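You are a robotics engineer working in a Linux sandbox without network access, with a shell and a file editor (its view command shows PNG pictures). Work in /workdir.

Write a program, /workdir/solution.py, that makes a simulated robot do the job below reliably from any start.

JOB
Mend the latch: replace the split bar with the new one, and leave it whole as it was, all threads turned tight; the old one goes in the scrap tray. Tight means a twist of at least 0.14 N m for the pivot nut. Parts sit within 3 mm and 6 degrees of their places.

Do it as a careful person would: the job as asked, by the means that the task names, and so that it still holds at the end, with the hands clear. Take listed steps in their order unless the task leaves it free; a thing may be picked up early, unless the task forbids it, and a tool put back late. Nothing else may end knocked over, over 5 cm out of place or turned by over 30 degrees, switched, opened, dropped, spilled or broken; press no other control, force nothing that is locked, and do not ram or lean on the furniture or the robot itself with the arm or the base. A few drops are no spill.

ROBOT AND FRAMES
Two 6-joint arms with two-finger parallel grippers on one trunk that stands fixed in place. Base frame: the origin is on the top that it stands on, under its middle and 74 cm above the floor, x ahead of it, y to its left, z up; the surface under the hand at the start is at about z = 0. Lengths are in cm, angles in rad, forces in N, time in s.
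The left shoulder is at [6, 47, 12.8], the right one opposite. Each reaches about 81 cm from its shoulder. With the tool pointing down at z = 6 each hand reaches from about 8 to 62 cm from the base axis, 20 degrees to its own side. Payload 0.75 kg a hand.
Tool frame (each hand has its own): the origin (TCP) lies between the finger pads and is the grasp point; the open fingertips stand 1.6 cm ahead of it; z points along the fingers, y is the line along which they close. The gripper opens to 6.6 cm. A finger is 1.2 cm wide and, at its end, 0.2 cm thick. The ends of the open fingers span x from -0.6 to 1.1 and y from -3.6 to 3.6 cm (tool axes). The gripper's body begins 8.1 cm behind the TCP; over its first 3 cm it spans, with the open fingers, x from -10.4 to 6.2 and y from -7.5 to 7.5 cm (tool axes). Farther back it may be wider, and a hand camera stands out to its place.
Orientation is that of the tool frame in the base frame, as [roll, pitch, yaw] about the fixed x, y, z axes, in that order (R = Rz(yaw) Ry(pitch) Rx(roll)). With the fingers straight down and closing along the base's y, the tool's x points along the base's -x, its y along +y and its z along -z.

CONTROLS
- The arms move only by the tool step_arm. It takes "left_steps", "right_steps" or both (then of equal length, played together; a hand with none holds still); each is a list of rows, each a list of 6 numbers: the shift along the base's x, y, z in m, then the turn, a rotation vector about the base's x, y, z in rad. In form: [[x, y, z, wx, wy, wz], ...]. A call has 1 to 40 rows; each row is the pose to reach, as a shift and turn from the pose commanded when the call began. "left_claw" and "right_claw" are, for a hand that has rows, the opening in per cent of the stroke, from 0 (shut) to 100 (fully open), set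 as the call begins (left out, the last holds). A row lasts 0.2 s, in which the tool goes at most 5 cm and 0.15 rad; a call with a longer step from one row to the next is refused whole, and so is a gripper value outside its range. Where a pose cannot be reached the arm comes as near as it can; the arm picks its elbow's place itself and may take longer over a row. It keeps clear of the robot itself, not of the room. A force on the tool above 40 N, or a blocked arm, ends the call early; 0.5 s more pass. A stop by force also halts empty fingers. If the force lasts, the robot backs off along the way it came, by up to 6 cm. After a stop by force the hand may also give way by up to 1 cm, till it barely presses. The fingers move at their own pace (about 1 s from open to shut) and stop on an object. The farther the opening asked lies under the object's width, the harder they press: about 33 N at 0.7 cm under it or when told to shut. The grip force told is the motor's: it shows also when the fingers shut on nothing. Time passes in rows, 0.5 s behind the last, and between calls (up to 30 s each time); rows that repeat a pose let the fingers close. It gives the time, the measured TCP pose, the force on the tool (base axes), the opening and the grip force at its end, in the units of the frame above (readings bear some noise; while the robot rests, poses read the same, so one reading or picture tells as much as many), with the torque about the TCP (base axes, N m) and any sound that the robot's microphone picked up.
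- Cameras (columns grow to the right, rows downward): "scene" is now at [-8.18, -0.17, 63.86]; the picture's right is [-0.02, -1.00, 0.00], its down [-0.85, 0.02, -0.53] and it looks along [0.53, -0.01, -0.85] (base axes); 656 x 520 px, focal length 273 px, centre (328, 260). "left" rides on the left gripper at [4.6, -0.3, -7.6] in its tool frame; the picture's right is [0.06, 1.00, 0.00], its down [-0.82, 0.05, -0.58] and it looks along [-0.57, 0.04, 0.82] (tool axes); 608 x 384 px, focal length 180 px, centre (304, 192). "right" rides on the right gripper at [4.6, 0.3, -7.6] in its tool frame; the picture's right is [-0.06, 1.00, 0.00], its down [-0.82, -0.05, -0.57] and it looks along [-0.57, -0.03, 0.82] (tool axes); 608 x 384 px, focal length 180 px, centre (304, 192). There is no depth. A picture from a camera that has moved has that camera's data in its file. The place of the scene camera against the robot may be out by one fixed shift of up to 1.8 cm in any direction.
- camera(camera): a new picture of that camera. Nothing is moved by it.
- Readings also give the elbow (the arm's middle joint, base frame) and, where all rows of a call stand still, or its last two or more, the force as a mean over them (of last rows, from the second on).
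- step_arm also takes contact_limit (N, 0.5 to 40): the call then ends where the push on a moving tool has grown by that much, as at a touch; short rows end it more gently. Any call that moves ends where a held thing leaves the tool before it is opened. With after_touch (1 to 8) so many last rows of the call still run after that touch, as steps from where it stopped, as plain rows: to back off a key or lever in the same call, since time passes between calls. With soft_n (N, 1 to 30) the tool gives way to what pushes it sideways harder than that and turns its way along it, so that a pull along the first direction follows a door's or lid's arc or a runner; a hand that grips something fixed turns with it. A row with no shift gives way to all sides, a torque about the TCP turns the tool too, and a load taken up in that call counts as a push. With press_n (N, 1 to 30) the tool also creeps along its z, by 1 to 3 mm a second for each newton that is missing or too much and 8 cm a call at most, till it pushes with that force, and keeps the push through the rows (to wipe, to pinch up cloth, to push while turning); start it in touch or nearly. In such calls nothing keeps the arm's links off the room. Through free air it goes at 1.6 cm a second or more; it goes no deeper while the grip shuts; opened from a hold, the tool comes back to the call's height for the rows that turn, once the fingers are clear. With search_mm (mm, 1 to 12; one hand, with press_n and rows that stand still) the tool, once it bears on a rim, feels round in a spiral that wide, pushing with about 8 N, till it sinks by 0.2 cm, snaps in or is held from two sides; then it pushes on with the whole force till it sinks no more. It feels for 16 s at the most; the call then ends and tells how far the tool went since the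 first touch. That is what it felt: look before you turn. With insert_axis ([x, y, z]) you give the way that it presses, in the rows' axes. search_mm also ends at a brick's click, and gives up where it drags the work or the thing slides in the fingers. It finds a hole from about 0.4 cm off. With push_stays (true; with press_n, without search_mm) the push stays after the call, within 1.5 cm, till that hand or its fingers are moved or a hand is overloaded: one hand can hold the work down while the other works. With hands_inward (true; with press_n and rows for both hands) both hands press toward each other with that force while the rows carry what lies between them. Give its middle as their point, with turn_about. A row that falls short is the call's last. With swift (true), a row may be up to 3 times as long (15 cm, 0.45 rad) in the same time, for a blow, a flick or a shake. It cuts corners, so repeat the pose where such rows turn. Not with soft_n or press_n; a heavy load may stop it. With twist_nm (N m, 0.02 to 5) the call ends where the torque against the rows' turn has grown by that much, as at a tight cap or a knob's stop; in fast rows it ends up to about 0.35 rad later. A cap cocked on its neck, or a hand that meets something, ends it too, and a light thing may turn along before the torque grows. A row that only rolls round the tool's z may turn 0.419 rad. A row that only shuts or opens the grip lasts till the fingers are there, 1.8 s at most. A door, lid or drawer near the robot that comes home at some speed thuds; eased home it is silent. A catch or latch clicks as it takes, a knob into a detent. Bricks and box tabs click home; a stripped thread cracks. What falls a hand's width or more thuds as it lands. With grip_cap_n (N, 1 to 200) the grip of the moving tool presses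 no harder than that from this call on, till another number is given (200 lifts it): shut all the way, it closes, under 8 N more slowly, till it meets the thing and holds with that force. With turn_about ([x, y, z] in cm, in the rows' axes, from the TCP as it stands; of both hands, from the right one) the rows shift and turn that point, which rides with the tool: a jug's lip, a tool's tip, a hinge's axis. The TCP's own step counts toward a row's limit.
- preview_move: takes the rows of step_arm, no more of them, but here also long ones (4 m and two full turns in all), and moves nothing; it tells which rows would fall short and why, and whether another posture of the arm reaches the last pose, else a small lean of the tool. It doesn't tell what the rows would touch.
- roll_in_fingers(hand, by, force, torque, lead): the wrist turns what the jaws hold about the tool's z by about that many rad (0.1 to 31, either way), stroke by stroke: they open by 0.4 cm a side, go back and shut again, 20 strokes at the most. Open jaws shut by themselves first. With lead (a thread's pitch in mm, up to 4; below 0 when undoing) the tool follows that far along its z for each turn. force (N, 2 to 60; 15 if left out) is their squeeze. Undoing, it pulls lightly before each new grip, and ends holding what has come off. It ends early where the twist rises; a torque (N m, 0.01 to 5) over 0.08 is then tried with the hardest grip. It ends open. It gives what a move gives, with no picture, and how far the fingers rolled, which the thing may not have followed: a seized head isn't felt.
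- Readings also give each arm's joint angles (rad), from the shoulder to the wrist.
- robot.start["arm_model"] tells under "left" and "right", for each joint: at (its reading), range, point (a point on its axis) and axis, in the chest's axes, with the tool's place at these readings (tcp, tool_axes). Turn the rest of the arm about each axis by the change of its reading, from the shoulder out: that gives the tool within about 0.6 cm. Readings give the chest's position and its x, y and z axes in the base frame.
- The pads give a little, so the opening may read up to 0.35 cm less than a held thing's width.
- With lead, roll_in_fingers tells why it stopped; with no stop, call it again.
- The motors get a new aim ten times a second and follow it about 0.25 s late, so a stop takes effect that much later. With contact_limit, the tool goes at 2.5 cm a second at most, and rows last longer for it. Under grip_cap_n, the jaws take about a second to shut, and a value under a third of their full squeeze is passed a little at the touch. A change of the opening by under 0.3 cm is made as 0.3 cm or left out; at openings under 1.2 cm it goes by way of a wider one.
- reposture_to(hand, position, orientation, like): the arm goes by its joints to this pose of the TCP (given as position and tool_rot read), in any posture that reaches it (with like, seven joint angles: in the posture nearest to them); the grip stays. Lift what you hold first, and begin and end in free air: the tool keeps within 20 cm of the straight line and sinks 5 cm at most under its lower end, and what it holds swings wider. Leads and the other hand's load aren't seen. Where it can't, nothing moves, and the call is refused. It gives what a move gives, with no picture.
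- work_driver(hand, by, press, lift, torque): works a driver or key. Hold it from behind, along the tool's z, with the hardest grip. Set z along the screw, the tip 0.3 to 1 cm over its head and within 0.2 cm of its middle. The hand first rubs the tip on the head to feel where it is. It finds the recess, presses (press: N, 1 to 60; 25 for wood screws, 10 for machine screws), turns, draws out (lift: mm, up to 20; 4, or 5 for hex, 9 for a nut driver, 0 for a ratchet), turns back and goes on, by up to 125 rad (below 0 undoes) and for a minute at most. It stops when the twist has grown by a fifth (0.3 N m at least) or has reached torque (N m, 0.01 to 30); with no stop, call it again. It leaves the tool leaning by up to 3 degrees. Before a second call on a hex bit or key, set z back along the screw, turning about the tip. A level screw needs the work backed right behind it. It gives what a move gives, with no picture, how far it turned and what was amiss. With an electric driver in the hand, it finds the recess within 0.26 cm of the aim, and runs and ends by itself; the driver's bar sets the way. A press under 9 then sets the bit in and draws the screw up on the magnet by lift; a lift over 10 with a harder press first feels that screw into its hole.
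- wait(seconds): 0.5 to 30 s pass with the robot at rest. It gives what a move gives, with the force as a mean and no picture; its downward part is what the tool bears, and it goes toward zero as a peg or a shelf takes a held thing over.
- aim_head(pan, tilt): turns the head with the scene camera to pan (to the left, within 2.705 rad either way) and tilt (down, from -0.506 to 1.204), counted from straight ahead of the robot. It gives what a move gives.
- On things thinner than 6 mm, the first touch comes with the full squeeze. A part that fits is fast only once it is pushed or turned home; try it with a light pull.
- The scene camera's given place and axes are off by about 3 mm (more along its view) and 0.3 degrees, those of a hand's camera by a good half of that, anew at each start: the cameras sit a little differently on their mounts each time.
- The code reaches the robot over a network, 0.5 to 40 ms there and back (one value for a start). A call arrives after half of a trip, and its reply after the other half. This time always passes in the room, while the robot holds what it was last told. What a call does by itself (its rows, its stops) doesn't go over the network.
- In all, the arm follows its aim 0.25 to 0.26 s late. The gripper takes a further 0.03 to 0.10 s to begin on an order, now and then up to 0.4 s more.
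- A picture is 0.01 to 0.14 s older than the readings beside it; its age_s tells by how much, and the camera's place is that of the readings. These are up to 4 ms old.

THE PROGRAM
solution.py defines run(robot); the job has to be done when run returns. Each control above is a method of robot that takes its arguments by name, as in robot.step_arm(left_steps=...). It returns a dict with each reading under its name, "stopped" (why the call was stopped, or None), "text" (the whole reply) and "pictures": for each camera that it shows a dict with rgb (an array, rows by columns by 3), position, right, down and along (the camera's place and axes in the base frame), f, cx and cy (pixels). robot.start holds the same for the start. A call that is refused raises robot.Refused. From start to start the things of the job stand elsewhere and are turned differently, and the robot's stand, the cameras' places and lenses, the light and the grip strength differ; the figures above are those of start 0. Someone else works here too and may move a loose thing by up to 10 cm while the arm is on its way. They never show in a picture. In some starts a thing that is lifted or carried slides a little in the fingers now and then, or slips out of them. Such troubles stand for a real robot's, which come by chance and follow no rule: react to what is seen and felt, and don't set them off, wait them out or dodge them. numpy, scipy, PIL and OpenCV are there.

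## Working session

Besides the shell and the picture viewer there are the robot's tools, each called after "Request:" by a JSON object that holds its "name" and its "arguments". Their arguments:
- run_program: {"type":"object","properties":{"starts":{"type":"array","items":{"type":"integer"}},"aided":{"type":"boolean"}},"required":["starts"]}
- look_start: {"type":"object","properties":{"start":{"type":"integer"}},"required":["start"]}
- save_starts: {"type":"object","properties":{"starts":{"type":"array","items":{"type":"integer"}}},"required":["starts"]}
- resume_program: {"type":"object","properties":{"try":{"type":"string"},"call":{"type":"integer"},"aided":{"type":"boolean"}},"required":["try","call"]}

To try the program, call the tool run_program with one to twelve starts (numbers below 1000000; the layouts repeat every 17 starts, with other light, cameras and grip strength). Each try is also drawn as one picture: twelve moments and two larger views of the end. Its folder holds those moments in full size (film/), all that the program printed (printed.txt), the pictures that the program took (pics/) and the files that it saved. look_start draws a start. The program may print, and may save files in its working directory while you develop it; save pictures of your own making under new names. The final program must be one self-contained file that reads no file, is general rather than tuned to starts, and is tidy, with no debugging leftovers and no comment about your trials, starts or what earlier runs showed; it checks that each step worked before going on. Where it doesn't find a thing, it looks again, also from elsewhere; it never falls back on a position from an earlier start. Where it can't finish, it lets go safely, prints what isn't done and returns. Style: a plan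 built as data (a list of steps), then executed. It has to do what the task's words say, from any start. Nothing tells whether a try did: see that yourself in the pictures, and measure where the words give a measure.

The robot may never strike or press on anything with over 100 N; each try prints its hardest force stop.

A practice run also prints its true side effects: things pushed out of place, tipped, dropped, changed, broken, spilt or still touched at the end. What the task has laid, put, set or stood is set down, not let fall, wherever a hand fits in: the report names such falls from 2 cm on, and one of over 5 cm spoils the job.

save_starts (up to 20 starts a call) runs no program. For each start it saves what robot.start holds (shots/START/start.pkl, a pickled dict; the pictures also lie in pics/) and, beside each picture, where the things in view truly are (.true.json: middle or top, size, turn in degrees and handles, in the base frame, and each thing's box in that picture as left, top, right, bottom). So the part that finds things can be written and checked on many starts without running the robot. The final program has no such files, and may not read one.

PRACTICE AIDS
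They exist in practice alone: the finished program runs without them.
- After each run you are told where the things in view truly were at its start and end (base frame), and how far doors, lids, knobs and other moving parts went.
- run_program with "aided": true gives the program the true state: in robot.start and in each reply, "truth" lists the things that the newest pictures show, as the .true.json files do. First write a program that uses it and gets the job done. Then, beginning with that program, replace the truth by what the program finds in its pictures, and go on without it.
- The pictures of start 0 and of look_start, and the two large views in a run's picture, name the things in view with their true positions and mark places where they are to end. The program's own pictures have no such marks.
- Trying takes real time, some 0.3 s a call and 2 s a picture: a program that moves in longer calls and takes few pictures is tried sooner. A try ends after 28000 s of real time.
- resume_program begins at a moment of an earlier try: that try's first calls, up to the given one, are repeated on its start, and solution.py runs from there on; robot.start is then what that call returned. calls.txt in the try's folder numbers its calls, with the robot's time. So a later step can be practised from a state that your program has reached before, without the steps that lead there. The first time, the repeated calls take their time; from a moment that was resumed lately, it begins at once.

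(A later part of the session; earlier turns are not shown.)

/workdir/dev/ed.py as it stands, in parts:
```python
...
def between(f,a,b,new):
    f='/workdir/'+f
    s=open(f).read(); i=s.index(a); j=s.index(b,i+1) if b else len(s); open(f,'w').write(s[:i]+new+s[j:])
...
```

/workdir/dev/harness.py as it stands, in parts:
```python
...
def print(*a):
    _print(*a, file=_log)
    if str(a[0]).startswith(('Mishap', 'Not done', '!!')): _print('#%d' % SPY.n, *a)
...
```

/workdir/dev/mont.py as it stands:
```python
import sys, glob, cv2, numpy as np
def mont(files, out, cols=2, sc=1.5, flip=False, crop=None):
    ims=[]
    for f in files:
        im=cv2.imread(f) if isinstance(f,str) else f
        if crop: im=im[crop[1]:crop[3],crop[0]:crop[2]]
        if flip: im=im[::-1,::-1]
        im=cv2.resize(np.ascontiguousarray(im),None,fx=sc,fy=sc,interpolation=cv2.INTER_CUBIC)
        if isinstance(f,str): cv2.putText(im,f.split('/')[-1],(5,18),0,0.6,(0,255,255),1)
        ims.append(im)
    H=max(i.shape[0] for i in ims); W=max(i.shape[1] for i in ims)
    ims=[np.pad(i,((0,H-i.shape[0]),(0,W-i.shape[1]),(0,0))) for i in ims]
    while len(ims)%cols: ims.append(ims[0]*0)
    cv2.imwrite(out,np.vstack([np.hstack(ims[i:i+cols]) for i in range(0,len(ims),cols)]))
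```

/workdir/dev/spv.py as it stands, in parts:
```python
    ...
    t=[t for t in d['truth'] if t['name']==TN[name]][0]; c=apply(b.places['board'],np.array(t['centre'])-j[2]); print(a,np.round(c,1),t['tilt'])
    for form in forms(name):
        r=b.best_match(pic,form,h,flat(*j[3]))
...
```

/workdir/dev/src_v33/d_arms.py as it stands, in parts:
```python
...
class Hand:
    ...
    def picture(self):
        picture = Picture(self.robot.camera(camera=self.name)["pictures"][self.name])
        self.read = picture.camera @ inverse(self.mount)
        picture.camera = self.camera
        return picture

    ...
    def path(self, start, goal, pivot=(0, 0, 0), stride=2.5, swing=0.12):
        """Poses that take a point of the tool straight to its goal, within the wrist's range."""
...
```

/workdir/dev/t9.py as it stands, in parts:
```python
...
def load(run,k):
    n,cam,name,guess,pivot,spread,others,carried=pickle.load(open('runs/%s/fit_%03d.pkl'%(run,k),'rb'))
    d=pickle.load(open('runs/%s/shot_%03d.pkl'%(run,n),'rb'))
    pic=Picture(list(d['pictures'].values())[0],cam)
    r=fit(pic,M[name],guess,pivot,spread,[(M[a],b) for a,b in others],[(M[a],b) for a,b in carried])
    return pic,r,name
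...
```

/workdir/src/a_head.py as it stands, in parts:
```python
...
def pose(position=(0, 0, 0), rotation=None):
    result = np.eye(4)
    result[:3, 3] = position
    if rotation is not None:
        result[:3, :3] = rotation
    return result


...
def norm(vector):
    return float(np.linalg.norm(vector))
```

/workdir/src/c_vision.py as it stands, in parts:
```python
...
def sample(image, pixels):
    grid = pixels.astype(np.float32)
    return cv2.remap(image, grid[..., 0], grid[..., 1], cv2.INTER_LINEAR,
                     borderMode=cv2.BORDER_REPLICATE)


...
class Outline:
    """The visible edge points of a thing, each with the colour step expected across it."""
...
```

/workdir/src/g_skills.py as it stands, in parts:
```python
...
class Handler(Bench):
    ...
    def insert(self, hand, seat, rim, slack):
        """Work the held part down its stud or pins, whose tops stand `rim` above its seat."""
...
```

```bash
cd /workdir && export OMP_NUM_THREADS=1 OPENBLAS_NUM_THREADS=1 && sed -i 's/for form in forms(name):/for form in forms(name)[:2]:/' dev/spv.py && python3 dev/spv.py 034_start3:169 034_start3:206 034_start13:186 034_start13:139 034_start0:877 034_start0:934 | cut -c1-120 | head -120
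```

```text
034_start3:169 [28.7 -4.6  1.6] 93
034_start3:206 [28.7 -4.6  1.6] 93
034_start13:186 [26.6  3.2  1.6] 93
034_start13:139 [26.6  3.2  1.6] 93
034_start0:877 [29.6 25.7  1.2] 90
034_start0:934 [29.6 25.7  1.2] 90
```

View /workdir/v/a.png

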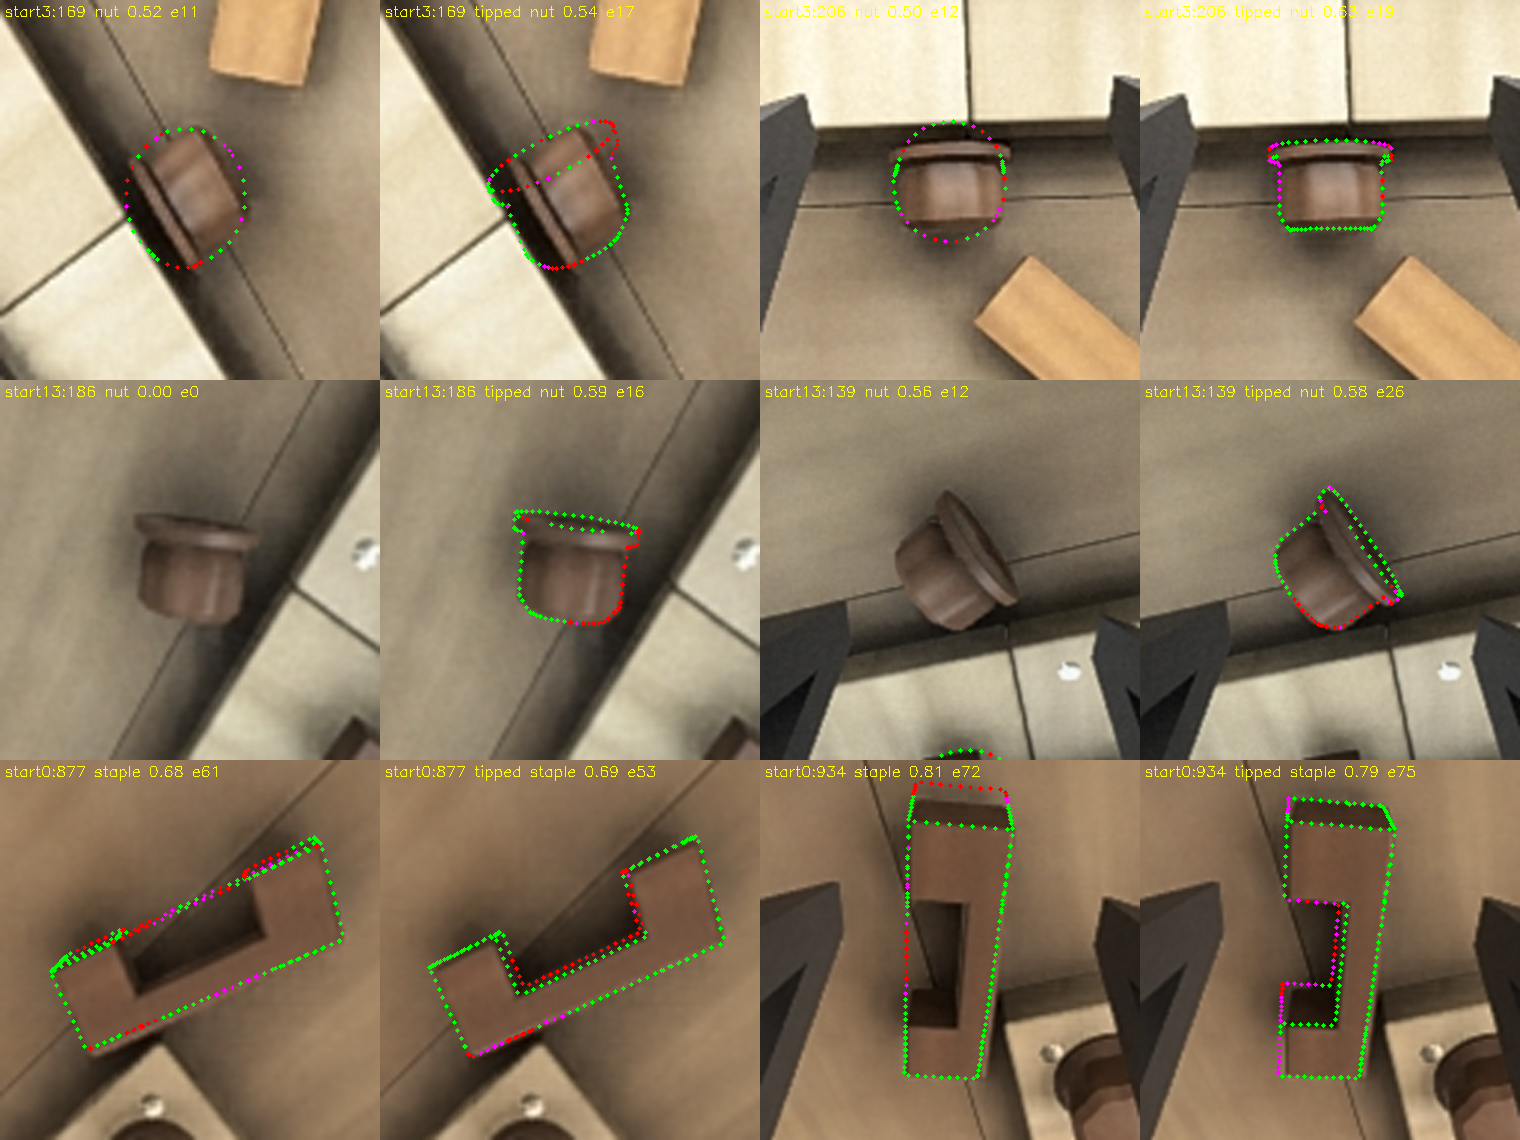

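```bash
cd /workdir && cat dev/t9.py | head -40; cat dev/refit.py | head -40; cat > /tmp/p2.py <<'EOF'
def measure(self, picture, pixels, reach):
        offsets = np.arange(-reach - 2.5, reach + 2.6, 0.5)
        tangent = self.normal[:, ::-1] * (1, -1)
        line = pixels[:, None] + offsets[:, None] * self.normal[:, None]
        profile = sum(sample(picture.smooth, line + k * tangent[:, None]) for k in (-1.5, 0, 1.5))
        red, green, blue = np.moveaxis(profile / profile.mean(1, keepdims=True), -1, 0)
        light, *hues = np.array([(red + green + blue) / 3, red - green, green - blue]) * self.direction.T[..., None]
        profile = light + sum(hues)
        h = sum(hues) * float(os.environ.get('HG', 1))
        step = np.maximum(profile[:, 6:-2] - profile[:, 2:-6], h[:, 6:-2] - h[:, 2:-6])
        response = np.where(self.seam[:, None],
                            (profile[:, :-8] + profile[:, 8:] - 2 * profile[:, 4:-4]),
                            step * 1.7) / self.contrast[:, None]
        before, middle, after = response[:, :-2], response[:, 1:-1], response[:, 2:]
        offsets = offsets[5:-5]
        merit = np.tanh(middle / 1.5) * np.exp(-0.5 * (offsets / reach) ** 2)
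        merit[(middle < before) | (middle < after)] = 0
        rows, best = np.arange(len(pixels)), merit.argmax(1)
        before, middle, after = before[rows, best], middle[rows, best], after[rows, best]
        nudge = 0.25 * (after - before) / np.maximum(2 * middle - before - after, 1e-6)
        strength = np.where(merit[rows, best] > 0, np.clip((middle - 0.25) / 0.5, 0, 1), 0)
        return offsets[best] + np.clip(nudge, -0.5, 0.5), strength
Outline.measure=measure
EOF
export OMP_NUM_THREADS=1 OPENBLAS_NUM_THREADS=1; PATCH=/tmp/p2.py python3 dev/spv.py 034_start3:169 034_start3:206 034_start13:186 034_start13:139 034_start0:877 034_start0:934 >/dev/null
```

```text
import sys,pickle,glob,cv2,numpy as np
src='\n'.join(open(f).read() for f in sorted(glob.glob('/workdir/src/*.py'))); exec(src)
sys.path.insert(0,'dev'); from mont import mont
M={**MODELS,**FINGERS}
def load(run,k):
    n,cam,name,guess,pivot,spread,others,carried=pickle.load(open('runs/%s/fit_%03d.pkl'%(run,k),'rb'))
    d=pickle.load(open('runs/%s/shot_%03d.pkl'%(run,n),'rb'))
    pic=Picture(list(d['pictures'].values())[0],cam)
    r=fit(pic,M[name],guess,pivot,spread,[(M[a],b) for a,b in others],[(M[a],b) for a,b in carried])
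    return pic,r,name
def draw(pic,circles,centre,half=24,sc=12):
    c=np.rint(pic.project(np.array(centre))[0]).astype(int); x0,y0=c-half
    rgb=np.pad(np.clip(pic.rgb[...,::-1]-6,0,255).astype('u1'),((50,50),(50,50),(0,0)))
    im=cv2.resize(rgb[y0+50:y0+50+2*half,x0+50:x0+50+2*half],None,fx=sc,fy=sc,interpolation=cv2.INTER_CUBIC)
    for P,x,y,z,r,col in circles:
        a=np.linspace(0,2*np.pi,25)
        for q in pic.project(apply(P,np.c_[x+r*np.cos(a),y+r*np.sin(a),0*a+z]))[0]:
            cv2.circle(im,tuple(np.rint((q-(x0,y0)+.5)*sc-.5).astype(int)),2,col,-1)
    return im
if __name__=='__main__':
    ims=[]
    G,R,B=(0,255,0),(0,0,255),(255,0,0)
    for k in (1,2):
        pic,r,_=load('014_start1',k); P=r.pose
        ims.append(draw(pic,[(P,0,0,2.2,.4,G),(P,0,0,3.6,.4,R),(P,0,0,4.7,.4,B)],apply(P,(0,0,3.4))))
    pic,r,_=load('014_start1',3); P=r.pose
    ims.append(draw(pic,[(P,3.72,-16,2.2,.36,G),(P,3.72,-16,3.35,.36,R)],apply(P,(3.72,-16,3))))
    for run,k in (('012_start1',12),('012_start1',14),('012_start1',16),('016_start1',8),('015_start1',6),('015_start1',8)):
        pic,r,_=load(run,k); P=r.pose
        Bd=pickle.load(open('runs/012_start1/state_134.pkl','rb'))['bench']['places']['board']
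        ims.append(draw(pic,[(P,0,0,1.48,.5,G),(P,0,0,0,.5,R),(Bd,0,0,4.7,.4,B)],apply(P,(0,0,1.4))))
    mont(ims,'v/a.png',3,1)
"""refit.py name run...: redo the saved fits of one thing with the current source and compare with the truth"""
import sys, pickle, glob, os
exec('\n'.join(open(f).read() for f in sorted(glob.glob('/workdir/src/[abc]*.py'))))
np.set_printoptions(precision=2, suppress=True, linewidth=200)
TN = {'nut': 'pivot nut', 'staple': 'latch staple', 'old bar': 'split bar', 'new bar': 'new bar', 'tray': 'scrap tray'}
ALL = {**MODELS, **FINGERS}
def fits(run):
    for f in sorted(glob.glob(run + '/fit_*.pkl')):
        n, cam, name, guess, pivot, spread, others, carried = pickle.load(open(f, 'rb'))
        shots = sorted(s for s in glob.glob(run + '/shot_*.pkl') if int(s[-7:-4]) <= n)
        yield f, shots[-1], cam, name, guess, pivot, spread, [(ALL[k], p) for k, p in others], [(ALL[k], p) for k, p in carried]
def load(shot, cam):
    d = pickle.load(open(shot, 'rb')); key = list(d['pictures'])[0]
    return d, key, Picture(d['pictures'][key], cam)
if __name__ == '__main__':
    if os.environ.get('PATCH'): exec(os.environ['PATCH']); ALL = {**MODELS, **FINGERS}
    for run in sys.argv[2:]:
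        for f, shot, cam, name, guess, pivot, spread, others, carried in fits(run):
            if name != sys.argv[1]: continue
            d, key, pic = load(shot, cam)
            if key == 'scene': continue
            r = fit(pic, MODELS[name], guess, pivot, spread, others, carried)
            t = {x['name']: x for x in d['truth']}
            out = ''
            board = [p for m, p in others if m is MODELS['board']]
            if name in TN and TN[name] in t and 'latch keeper' in t and board:
                off = np.array(t['latch keeper']['centre']) - (-2.7, -24.6, 3.6) - board[0][:3, 3]
                c = MODELS[name].corners; mid = apply(r.pose, (c.min(0) + c.max(0)) / 2)
                out = 'err %s yaw %.1f (true %s) tilt %.1f (true %s)' % (mid + off - t[TN[name]]['centre'], heading(r.pose) / DEG - 90, t[TN[name]]['yaw'], tilt(r.pose) / DEG, t[TN[name]]['tilt'])
            print(f[-22:], 'sup %.2f ext %3.0f' % (r.support, r.extent), out)
```

View /workdir/v/a.png

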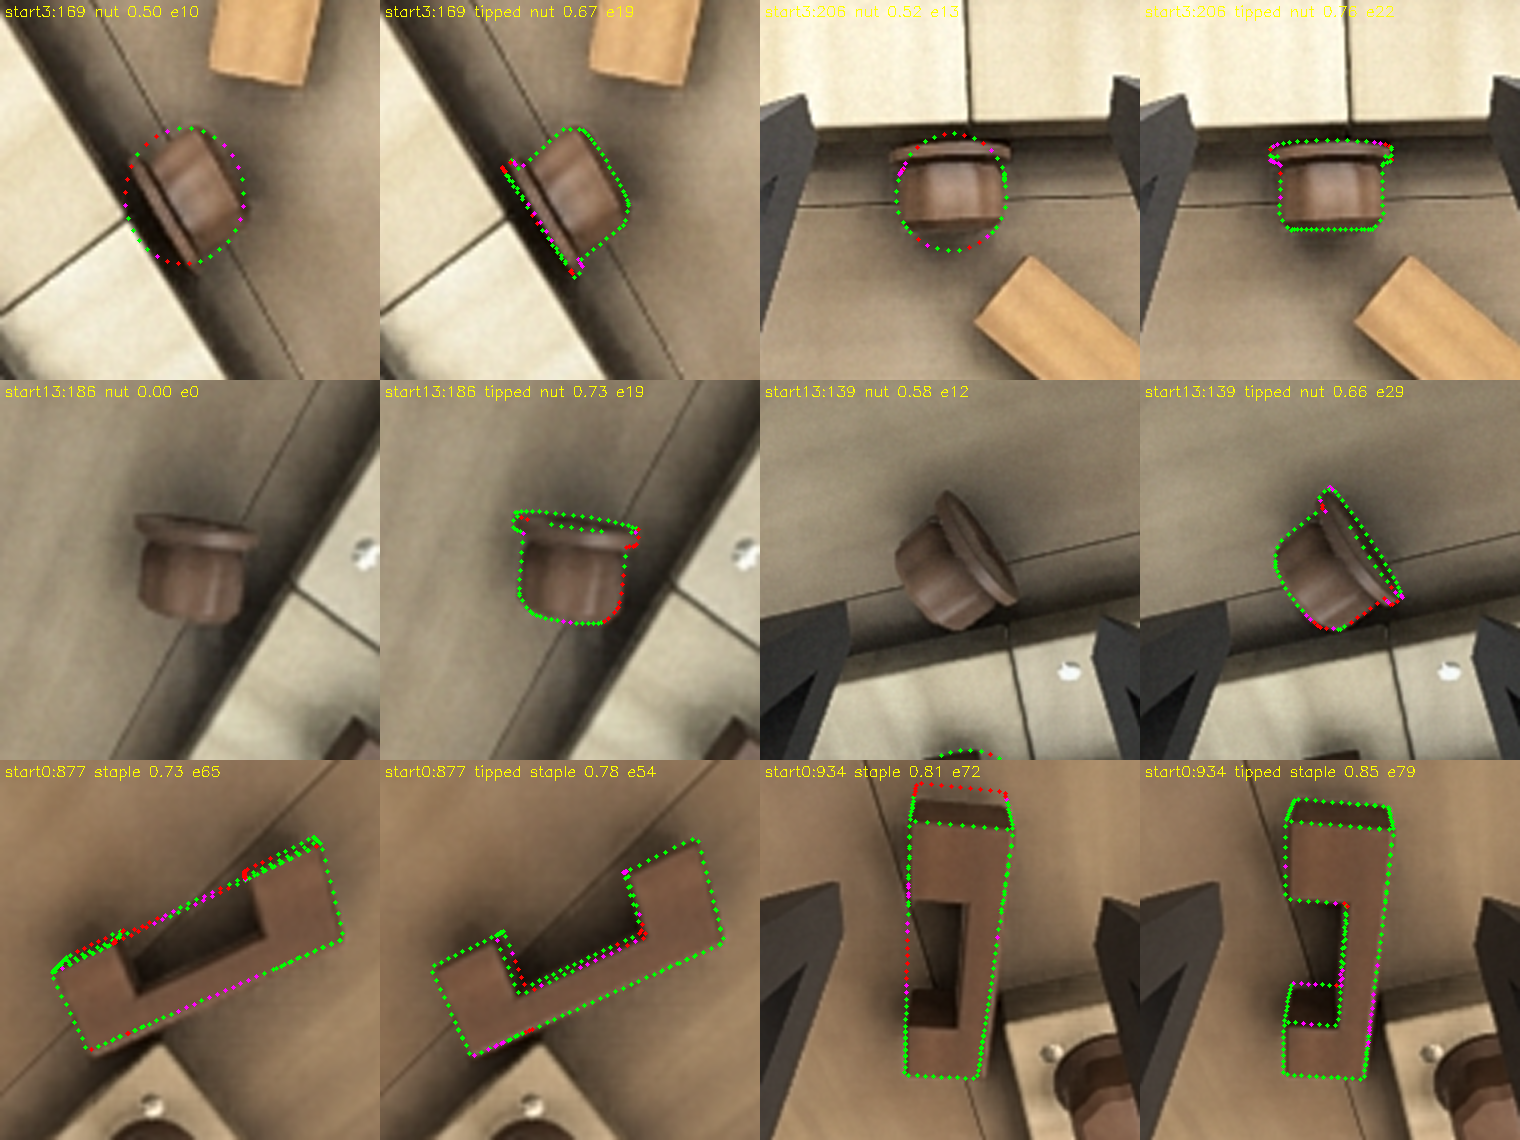

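```bash
cd /workdir && cat > dev/cmpfit.py <<'EOF'
"""cmpfit.py RUNPREFIX STEP PATCH...: redo saved fits with and without patches"""
import sys,pickle,glob,os,cv2
from multiprocessing import Pool
cv2.setNumThreads(1)
SRC='\n'.join(open(f).read() for f in sorted(glob.glob('/workdir/src/*.py')))
import numpy as np
NS=[]
for p in [None]+sys.argv[3:]:
    ns={'os':os}; exec(SRC,ns)
    if p: exec(open(p).read(),ns)
    NS.append(ns)
def job(f):
    n,cam,name,guess,pivot,spread,others,carried=pickle.load(open(f,'rb'))
    d=pickle.load(open('%s/shot_%03d.pkl'%(os.path.dirname(f),n),'rb')); key=list(d['pictures'])[0]
    out=[]
    for ns in NS:
        M={**ns['MODELS'],**ns['FINGERS']}
        r=ns['fit'](ns['Picture'](d['pictures'][key],cam),M[name],guess,pivot,spread,[(M[a],b) for a,b in others],[(M[a],b) for a,b in carried])
        out.append((r.support,(r.pose@np.linalg.inv(guess)@pivot)[:3,3],r.pose[:3,:3]))
    return f,name,key=='scene',out
fs=sorted(glob.glob('runs/%s*/fit_*.pkl'%sys.argv[1]))[::int(sys.argv[2])]
with Pool() as p: res=p.map(job,fs,4)
for k,pn in enumerate(sys.argv[3:],1):
    print(pn)
    for name in sorted({r[1] for r in res}):
        for good in (1,0):
            rs=[r[3] for r in res if r[1]==name and (r[3][0][0]>0.7)==good]
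            if not rs: continue
            ds=np.array([r[k][0]-r[0][0] for r in rs]); dp=np.array([np.linalg.norm(r[k][1]-r[0][1]) for r in rs]); da=np.array([np.degrees(np.arccos(np.clip(r[k][2][:,2]@r[0][2][:,2],-1,1))) for r in rs])
            print('  %-8s %s n %3d sup %.2f dsup %+.3f (%+.2f..%+.2f) dpos med %.3f p95 %.3f max %.2f dlean p95 %.2f'%(name,'good' if good else 'poor',len(rs),np.mean([r[0][0] for r in rs]),ds.mean(),ds.min(),ds.max(),np.median(dp),np.percentile(dp,95),dp.max(),np.percentile(da,95)))
EOF
sed 's/h = sum(hues) \* .*/h = np.einsum("nmk,nk->nm", tones(raw)[..., 1:], self.direction[:, 1:])/; s/profile = sum(sample/raw = profile = sum(sample/' /tmp/p2.py > /tmp/p3.py
export OMP_NUM_THREADS=1 OPENBLAS_NUM_THREADS=1; time python3 dev/cmpfit.py 030 2 /tmp/p2.py /tmp/p3.py;  PATCH=/tmp/p3.py python3 dev/spv.py 034_start3:169 034_start3:206 034_start13:186 034_start13:139 034_start0:877 034_start0:934 >/dev/null
```

```text
/tmp/p2.py
  board    good n 418 sup 0.91 dsup +0.005 (-0.01..+0.10) dpos med 0.000 p95 0.013 max 0.33 dlean p95 0.05
  board    poor n  61 sup 0.55 dsup +0.003 (-0.02..+0.03) dpos med 0.001 p95 0.056 max 0.51 dlean p95 0.04
  new bar  good n 160 sup 0.87 dsup +0.015 (-0.03..+0.06) dpos med 0.005 p95 0.034 max 0.18 dlean p95 0.28
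  new bar  poor n  28 sup 0.35 dsup +0.005 (-0.03..+0.05) dpos med 0.066 p95 0.322 max 0.64 dlean p95 0.28
  nut      good n 103 sup 0.84 dsup +0.079 (-0.03..+0.21) dpos med 0.011 p95 0.041 max 0.09 dlean p95 0.52
  nut      poor n   5 sup 0.67 dsup +0.168 (+0.06..+0.23) dpos med 0.019 p95 0.035 max 0.04 dlean p95 0.34
  old bar  good n 103 sup 0.82 dsup +0.054 (-0.04..+0.22) dpos med 0.005 p95 0.036 max 0.08 dlean p95 0.26
  old bar  poor n  55 sup 0.42 dsup +0.012 (-0.01..+0.06) dpos med 0.015 p95 1.034 max 2.08 dlean p95 0.96
  staple   good n 106 sup 0.84 dsup +0.047 (-0.01..+0.18) dpos med 0.005 p95 0.099 max 0.34 dlean p95 1.10
  staple   poor n  11 sup 0.32 dsup +0.066 (-0.00..+0.36) dpos med 0.005 p95 1.106 max 2.16 dlean p95 0.61
  tray     good n  13 sup 0.85 dsup +0.001 (-0.00..+0.01) dpos med 0.002 p95 0.011 max 0.02 dlean p95 0.03
  tray     poor n  11 sup 0.40 dsup +0.003 (-0.00..+0.01) dpos med 0.071 p95 0.374 max 0.54 dlean p95 0.07
/tmp/p3.py
  board    good n 418 sup 0.91 dsup +0.003 (-0.08..+0.12) dpos med 0.003 p95 0.034 max 0.40 dlean p95 0.13
  board    poor n  61 sup 0.55 dsup +0.003 (-0.01..+0.04) dpos med 0.002 p95 0.071 max 0.48 dlean p95 0.10
  new bar  good n 160 sup 0.87 dsup -0.013 (-0.13..+0.06) dpos med 0.017 p95 0.126 max 0.40 dlean p95 0.65
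  new bar  poor n  28 sup 0.35 dsup +0.001 (-0.03..+0.06) dpos med 0.183 p95 1.160 max 3.54 dlean p95 2.34
  nut      good n 103 sup 0.84 dsup +0.073 (-0.05..+0.20) dpos med 0.009 p95 0.044 max 0.09 dlean p95 0.44
  nut      poor n   5 sup 0.67 dsup +0.144 (+0.06..+0.20) dpos med 0.031 p95 0.064 max 0.06 dlean p95 0.56
  old bar  good n 103 sup 0.82 dsup +0.037 (-0.10..+0.22) dpos med 0.038 p95 0.243 max 0.40 dlean p95 0.85
  old bar  poor n  55 sup 0.42 dsup +0.010 (-0.05..+0.06) dpos med 0.109 p95 0.856 max 2.14 dlean p95 0.67
  staple   good n 106 sup 0.84 dsup +0.048 (-0.03..+0.22) dpos med 0.006 p95 0.088 max 0.33 dlean p95 1.68
  staple   poor n  11 sup 0.32 dsup +0.068 (-0.00..+0.38) dpos med 0.012 p95 1.112 max 2.17 dlean p95 0.56
  tray     good n  13 sup 0.85 dsup -0.017 (-0.05..+0.01) dpos med 0.012 p95 0.112 max 0.16 dlean p95 0.31
  tray     poor n  11 sup 0.40 dsup -0.014 (-0.03..+0.01) dpos med 0.151 p95 0.394 max 0.56 dlean p95 0.17
real	6m22.418s
user	11m23.216s
sys	1m8.712s
```

View /workdir/v/a.png

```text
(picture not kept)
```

```bash
cd /workdir && cat > /tmp/e.py <<'EOF'
import sys; sys.path.insert(0,'dev')
from ed import *
between(C,'''        """The distance from each pixel to its edge''','''        offsets = np.arange(-reach''','''        """The distance from each pixel to its edge along the normal, and that edge's strength.

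        A shadow can turn the step in brightness round, so the step in hue also counts by itself.
        """
''')
between(C,'''        profile = np.einsum("knm,nk->nm"''','''        before, middle, after = response[:, :-2]''','''        light = (red + green + blue) / 3 * self.direction[:, :1]
        hue = (red - green) * self.direction[:, 1:2] + (green - blue) * self.direction[:, 2:]
        step = hue[:, 6:-2] - hue[:, 2:-6] + np.maximum(light[:, 6:-2] - light[:, 2:-6], 0)
        seam = light[:, :-8] + light[:, 8:] - 2 * light[:, 4:-4]
        response = np.where(self.seam[:, None], seam, 1.7 * step) / self.contrast[:, None]
''')
EOF
python3 /tmp/e.py && sed -n '/def measure/,/return offsets/p' src/c_vision.py && export OMP_NUM_THREADS=1 OPENBLAS_NUM_THREADS=1 && time PER=8 python3 dev/sp.py 034 | cut -c1-150
```

```text
    def measure(self, picture, pixels, reach):
        """The distance from each pixel to its edge along the normal, and that edge's strength.

        A shadow can turn the step in brightness round, so the step in hue also counts by itself.
        """
        offsets = np.arange(-reach - 2.5, reach + 2.6, 0.5)
        tangent = self.normal[:, ::-1] * (1, -1)
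        line = pixels[:, None] + offsets[:, None] * self.normal[:, None]
        profile = sum(sample(picture.smooth, line + k * tangent[:, None]) for k in (-1.5, 0, 1.5))
        red, green, blue = np.moveaxis(profile / profile.mean(1, keepdims=True), -1, 0)
        light = (red + green + blue) / 3 * self.direction[:, :1]
        hue = (red - green) * self.direction[:, 1:2] + (green - blue) * self.direction[:, 2:]
        step = hue[:, 6:-2] - hue[:, 2:-6] + np.maximum(light[:, 6:-2] - light[:, 2:-6], 0)
        seam = light[:, :-8] + light[:, 8:] - 2 * light[:, 4:-4]
        response = np.where(self.seam[:, None], seam, 1.7 * step) / self.contrast[:, None]
        before, middle, after = response[:, :-2], response[:, 1:-1], response[:, 2:]
        offsets = offsets[5:-5]
        merit = np.tanh(middle / 1.5) * np.exp(-0.5 * (offsets / reach) ** 2)
        merit[(middle < before) | (middle < after)] = 0
        rows, best = np.arange(len(pixels)), merit.argmax(1)
        before, middle, after = before[rows, best], middle[rows, best], after[rows, best]
        nudge = 0.25 * (after - before) / np.maximum(2 * middle - before - after, 1e-6)
        strength = np.where(merit[rows, best] > 0, np.clip((middle - 0.25) / 0.5, 0, 1), 0)
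        return offsets[best] + np.clip(nudge, -0.5, 0.5), strength
missed 034_start0 #93 fit21 left nut true tilt 93: tipped nut sup 0.00/0.71/0.00/0.00 ext 17 off 0.3 tilt 8
WRONG  034_start0 #96 fit98 scene nut true tilt 93: nut sup 0.92/0.85/0.93/0.63 ext 7 off 0.8 tilt 1
WRONG  034_start0 #411 fit847 left staple true tilt 90: staple sup 0.80/0.71/0.52/0.64 ext 73 off 1.3 tilt 5
WRONG  034_start0 #414 fit877 left staple true tilt 90: staple sup 0.73/0.78/0.37/0.68 ext 65 off 0.3 tilt 4
WRONG  034_start0 #419 fit934 left staple true tilt 90: staple sup 0.81/0.85/0.47/0.68 ext 72 off 0.8 tilt 5
WRONG  034_start0 #423 fit964 left staple true tilt 90: staple sup 0.82/0.84/0.48/0.65 ext 82 off 0.7 tilt 5
WRONG  034_start0 #569 fit1298 scene nut true tilt 180: nut sup 0.77/0.73/0.75/0.65 ext 8 off 0.5 tilt 1
WRONG  034_start10 #102 fit190 right nut true tilt 180: upturned nut sup 0.71/0.67/0.76/0.89 ext 18 off 1.7 tilt 3
WRONG  034_start13 #99 fit243 scene nut true tilt 93: nut sup 0.80/0.78/0.63/0.52 ext 7 off 0.8 tilt 0
WRONG  034_start13 #108 fit366 scene nut true tilt 93: tipped nut sup 0.71/0.81/0.60/0.42 ext 9 off 8.0 tilt 5
WRONG  034_start3 #96 fit17 right nut true tilt 93: leaning nut sup 0.51/0.71/0.74/0.00 ext 20 off 1.7 tilt 9
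WRONG  034_start3 #99 fit66 scene nut true tilt 93: nut sup 0.82/0.78/0.89/0.34 ext 8 off 1.0 tilt 0
WRONG  034_start3 #104 fit169 right nut true tilt 93: leaning nut sup 0.50/0.67/0.78/0.00 ext 21 off 1.7 tilt 8
missed 034_start3 #111 fit313 right nut true tilt 93: leaning nut sup 0.55/0.67/0.69/0.38 ext 20 off 1.7 tilt 8
WRONG  034_start3 #113 fit391 right nut true tilt 93: leaning nut sup 0.62/0.72/0.73/0.55 ext 23 off 1.7 tilt 5
missed 034_start6 #104 fit74 scene nut true tilt 99: leaning nut sup 0.00/0.58/0.66/0.00 ext 11 off 56.3 tilt 2
missed 034_start6 #106 fit126 scene nut true tilt 99: leaning nut sup 0.00/0.50/0.56/0.00 ext 10 off 47.3 tilt 2
missed 034_start6 #108 fit189 scene nut true tilt 99: leaning nut sup 0.00/0.47/0.59/0.00 ext 8 off 45.3 tilt 1
hand {'good': 26, 'missed': 2, 'WRONG': 8, 'none': 9}
scene {'good': 7, 'missed': 3, 'WRONG': 5, 'none': 0}
mean s 7.1
real	3m38.549s
user	7m5.661s
sys	0m2.264s
```

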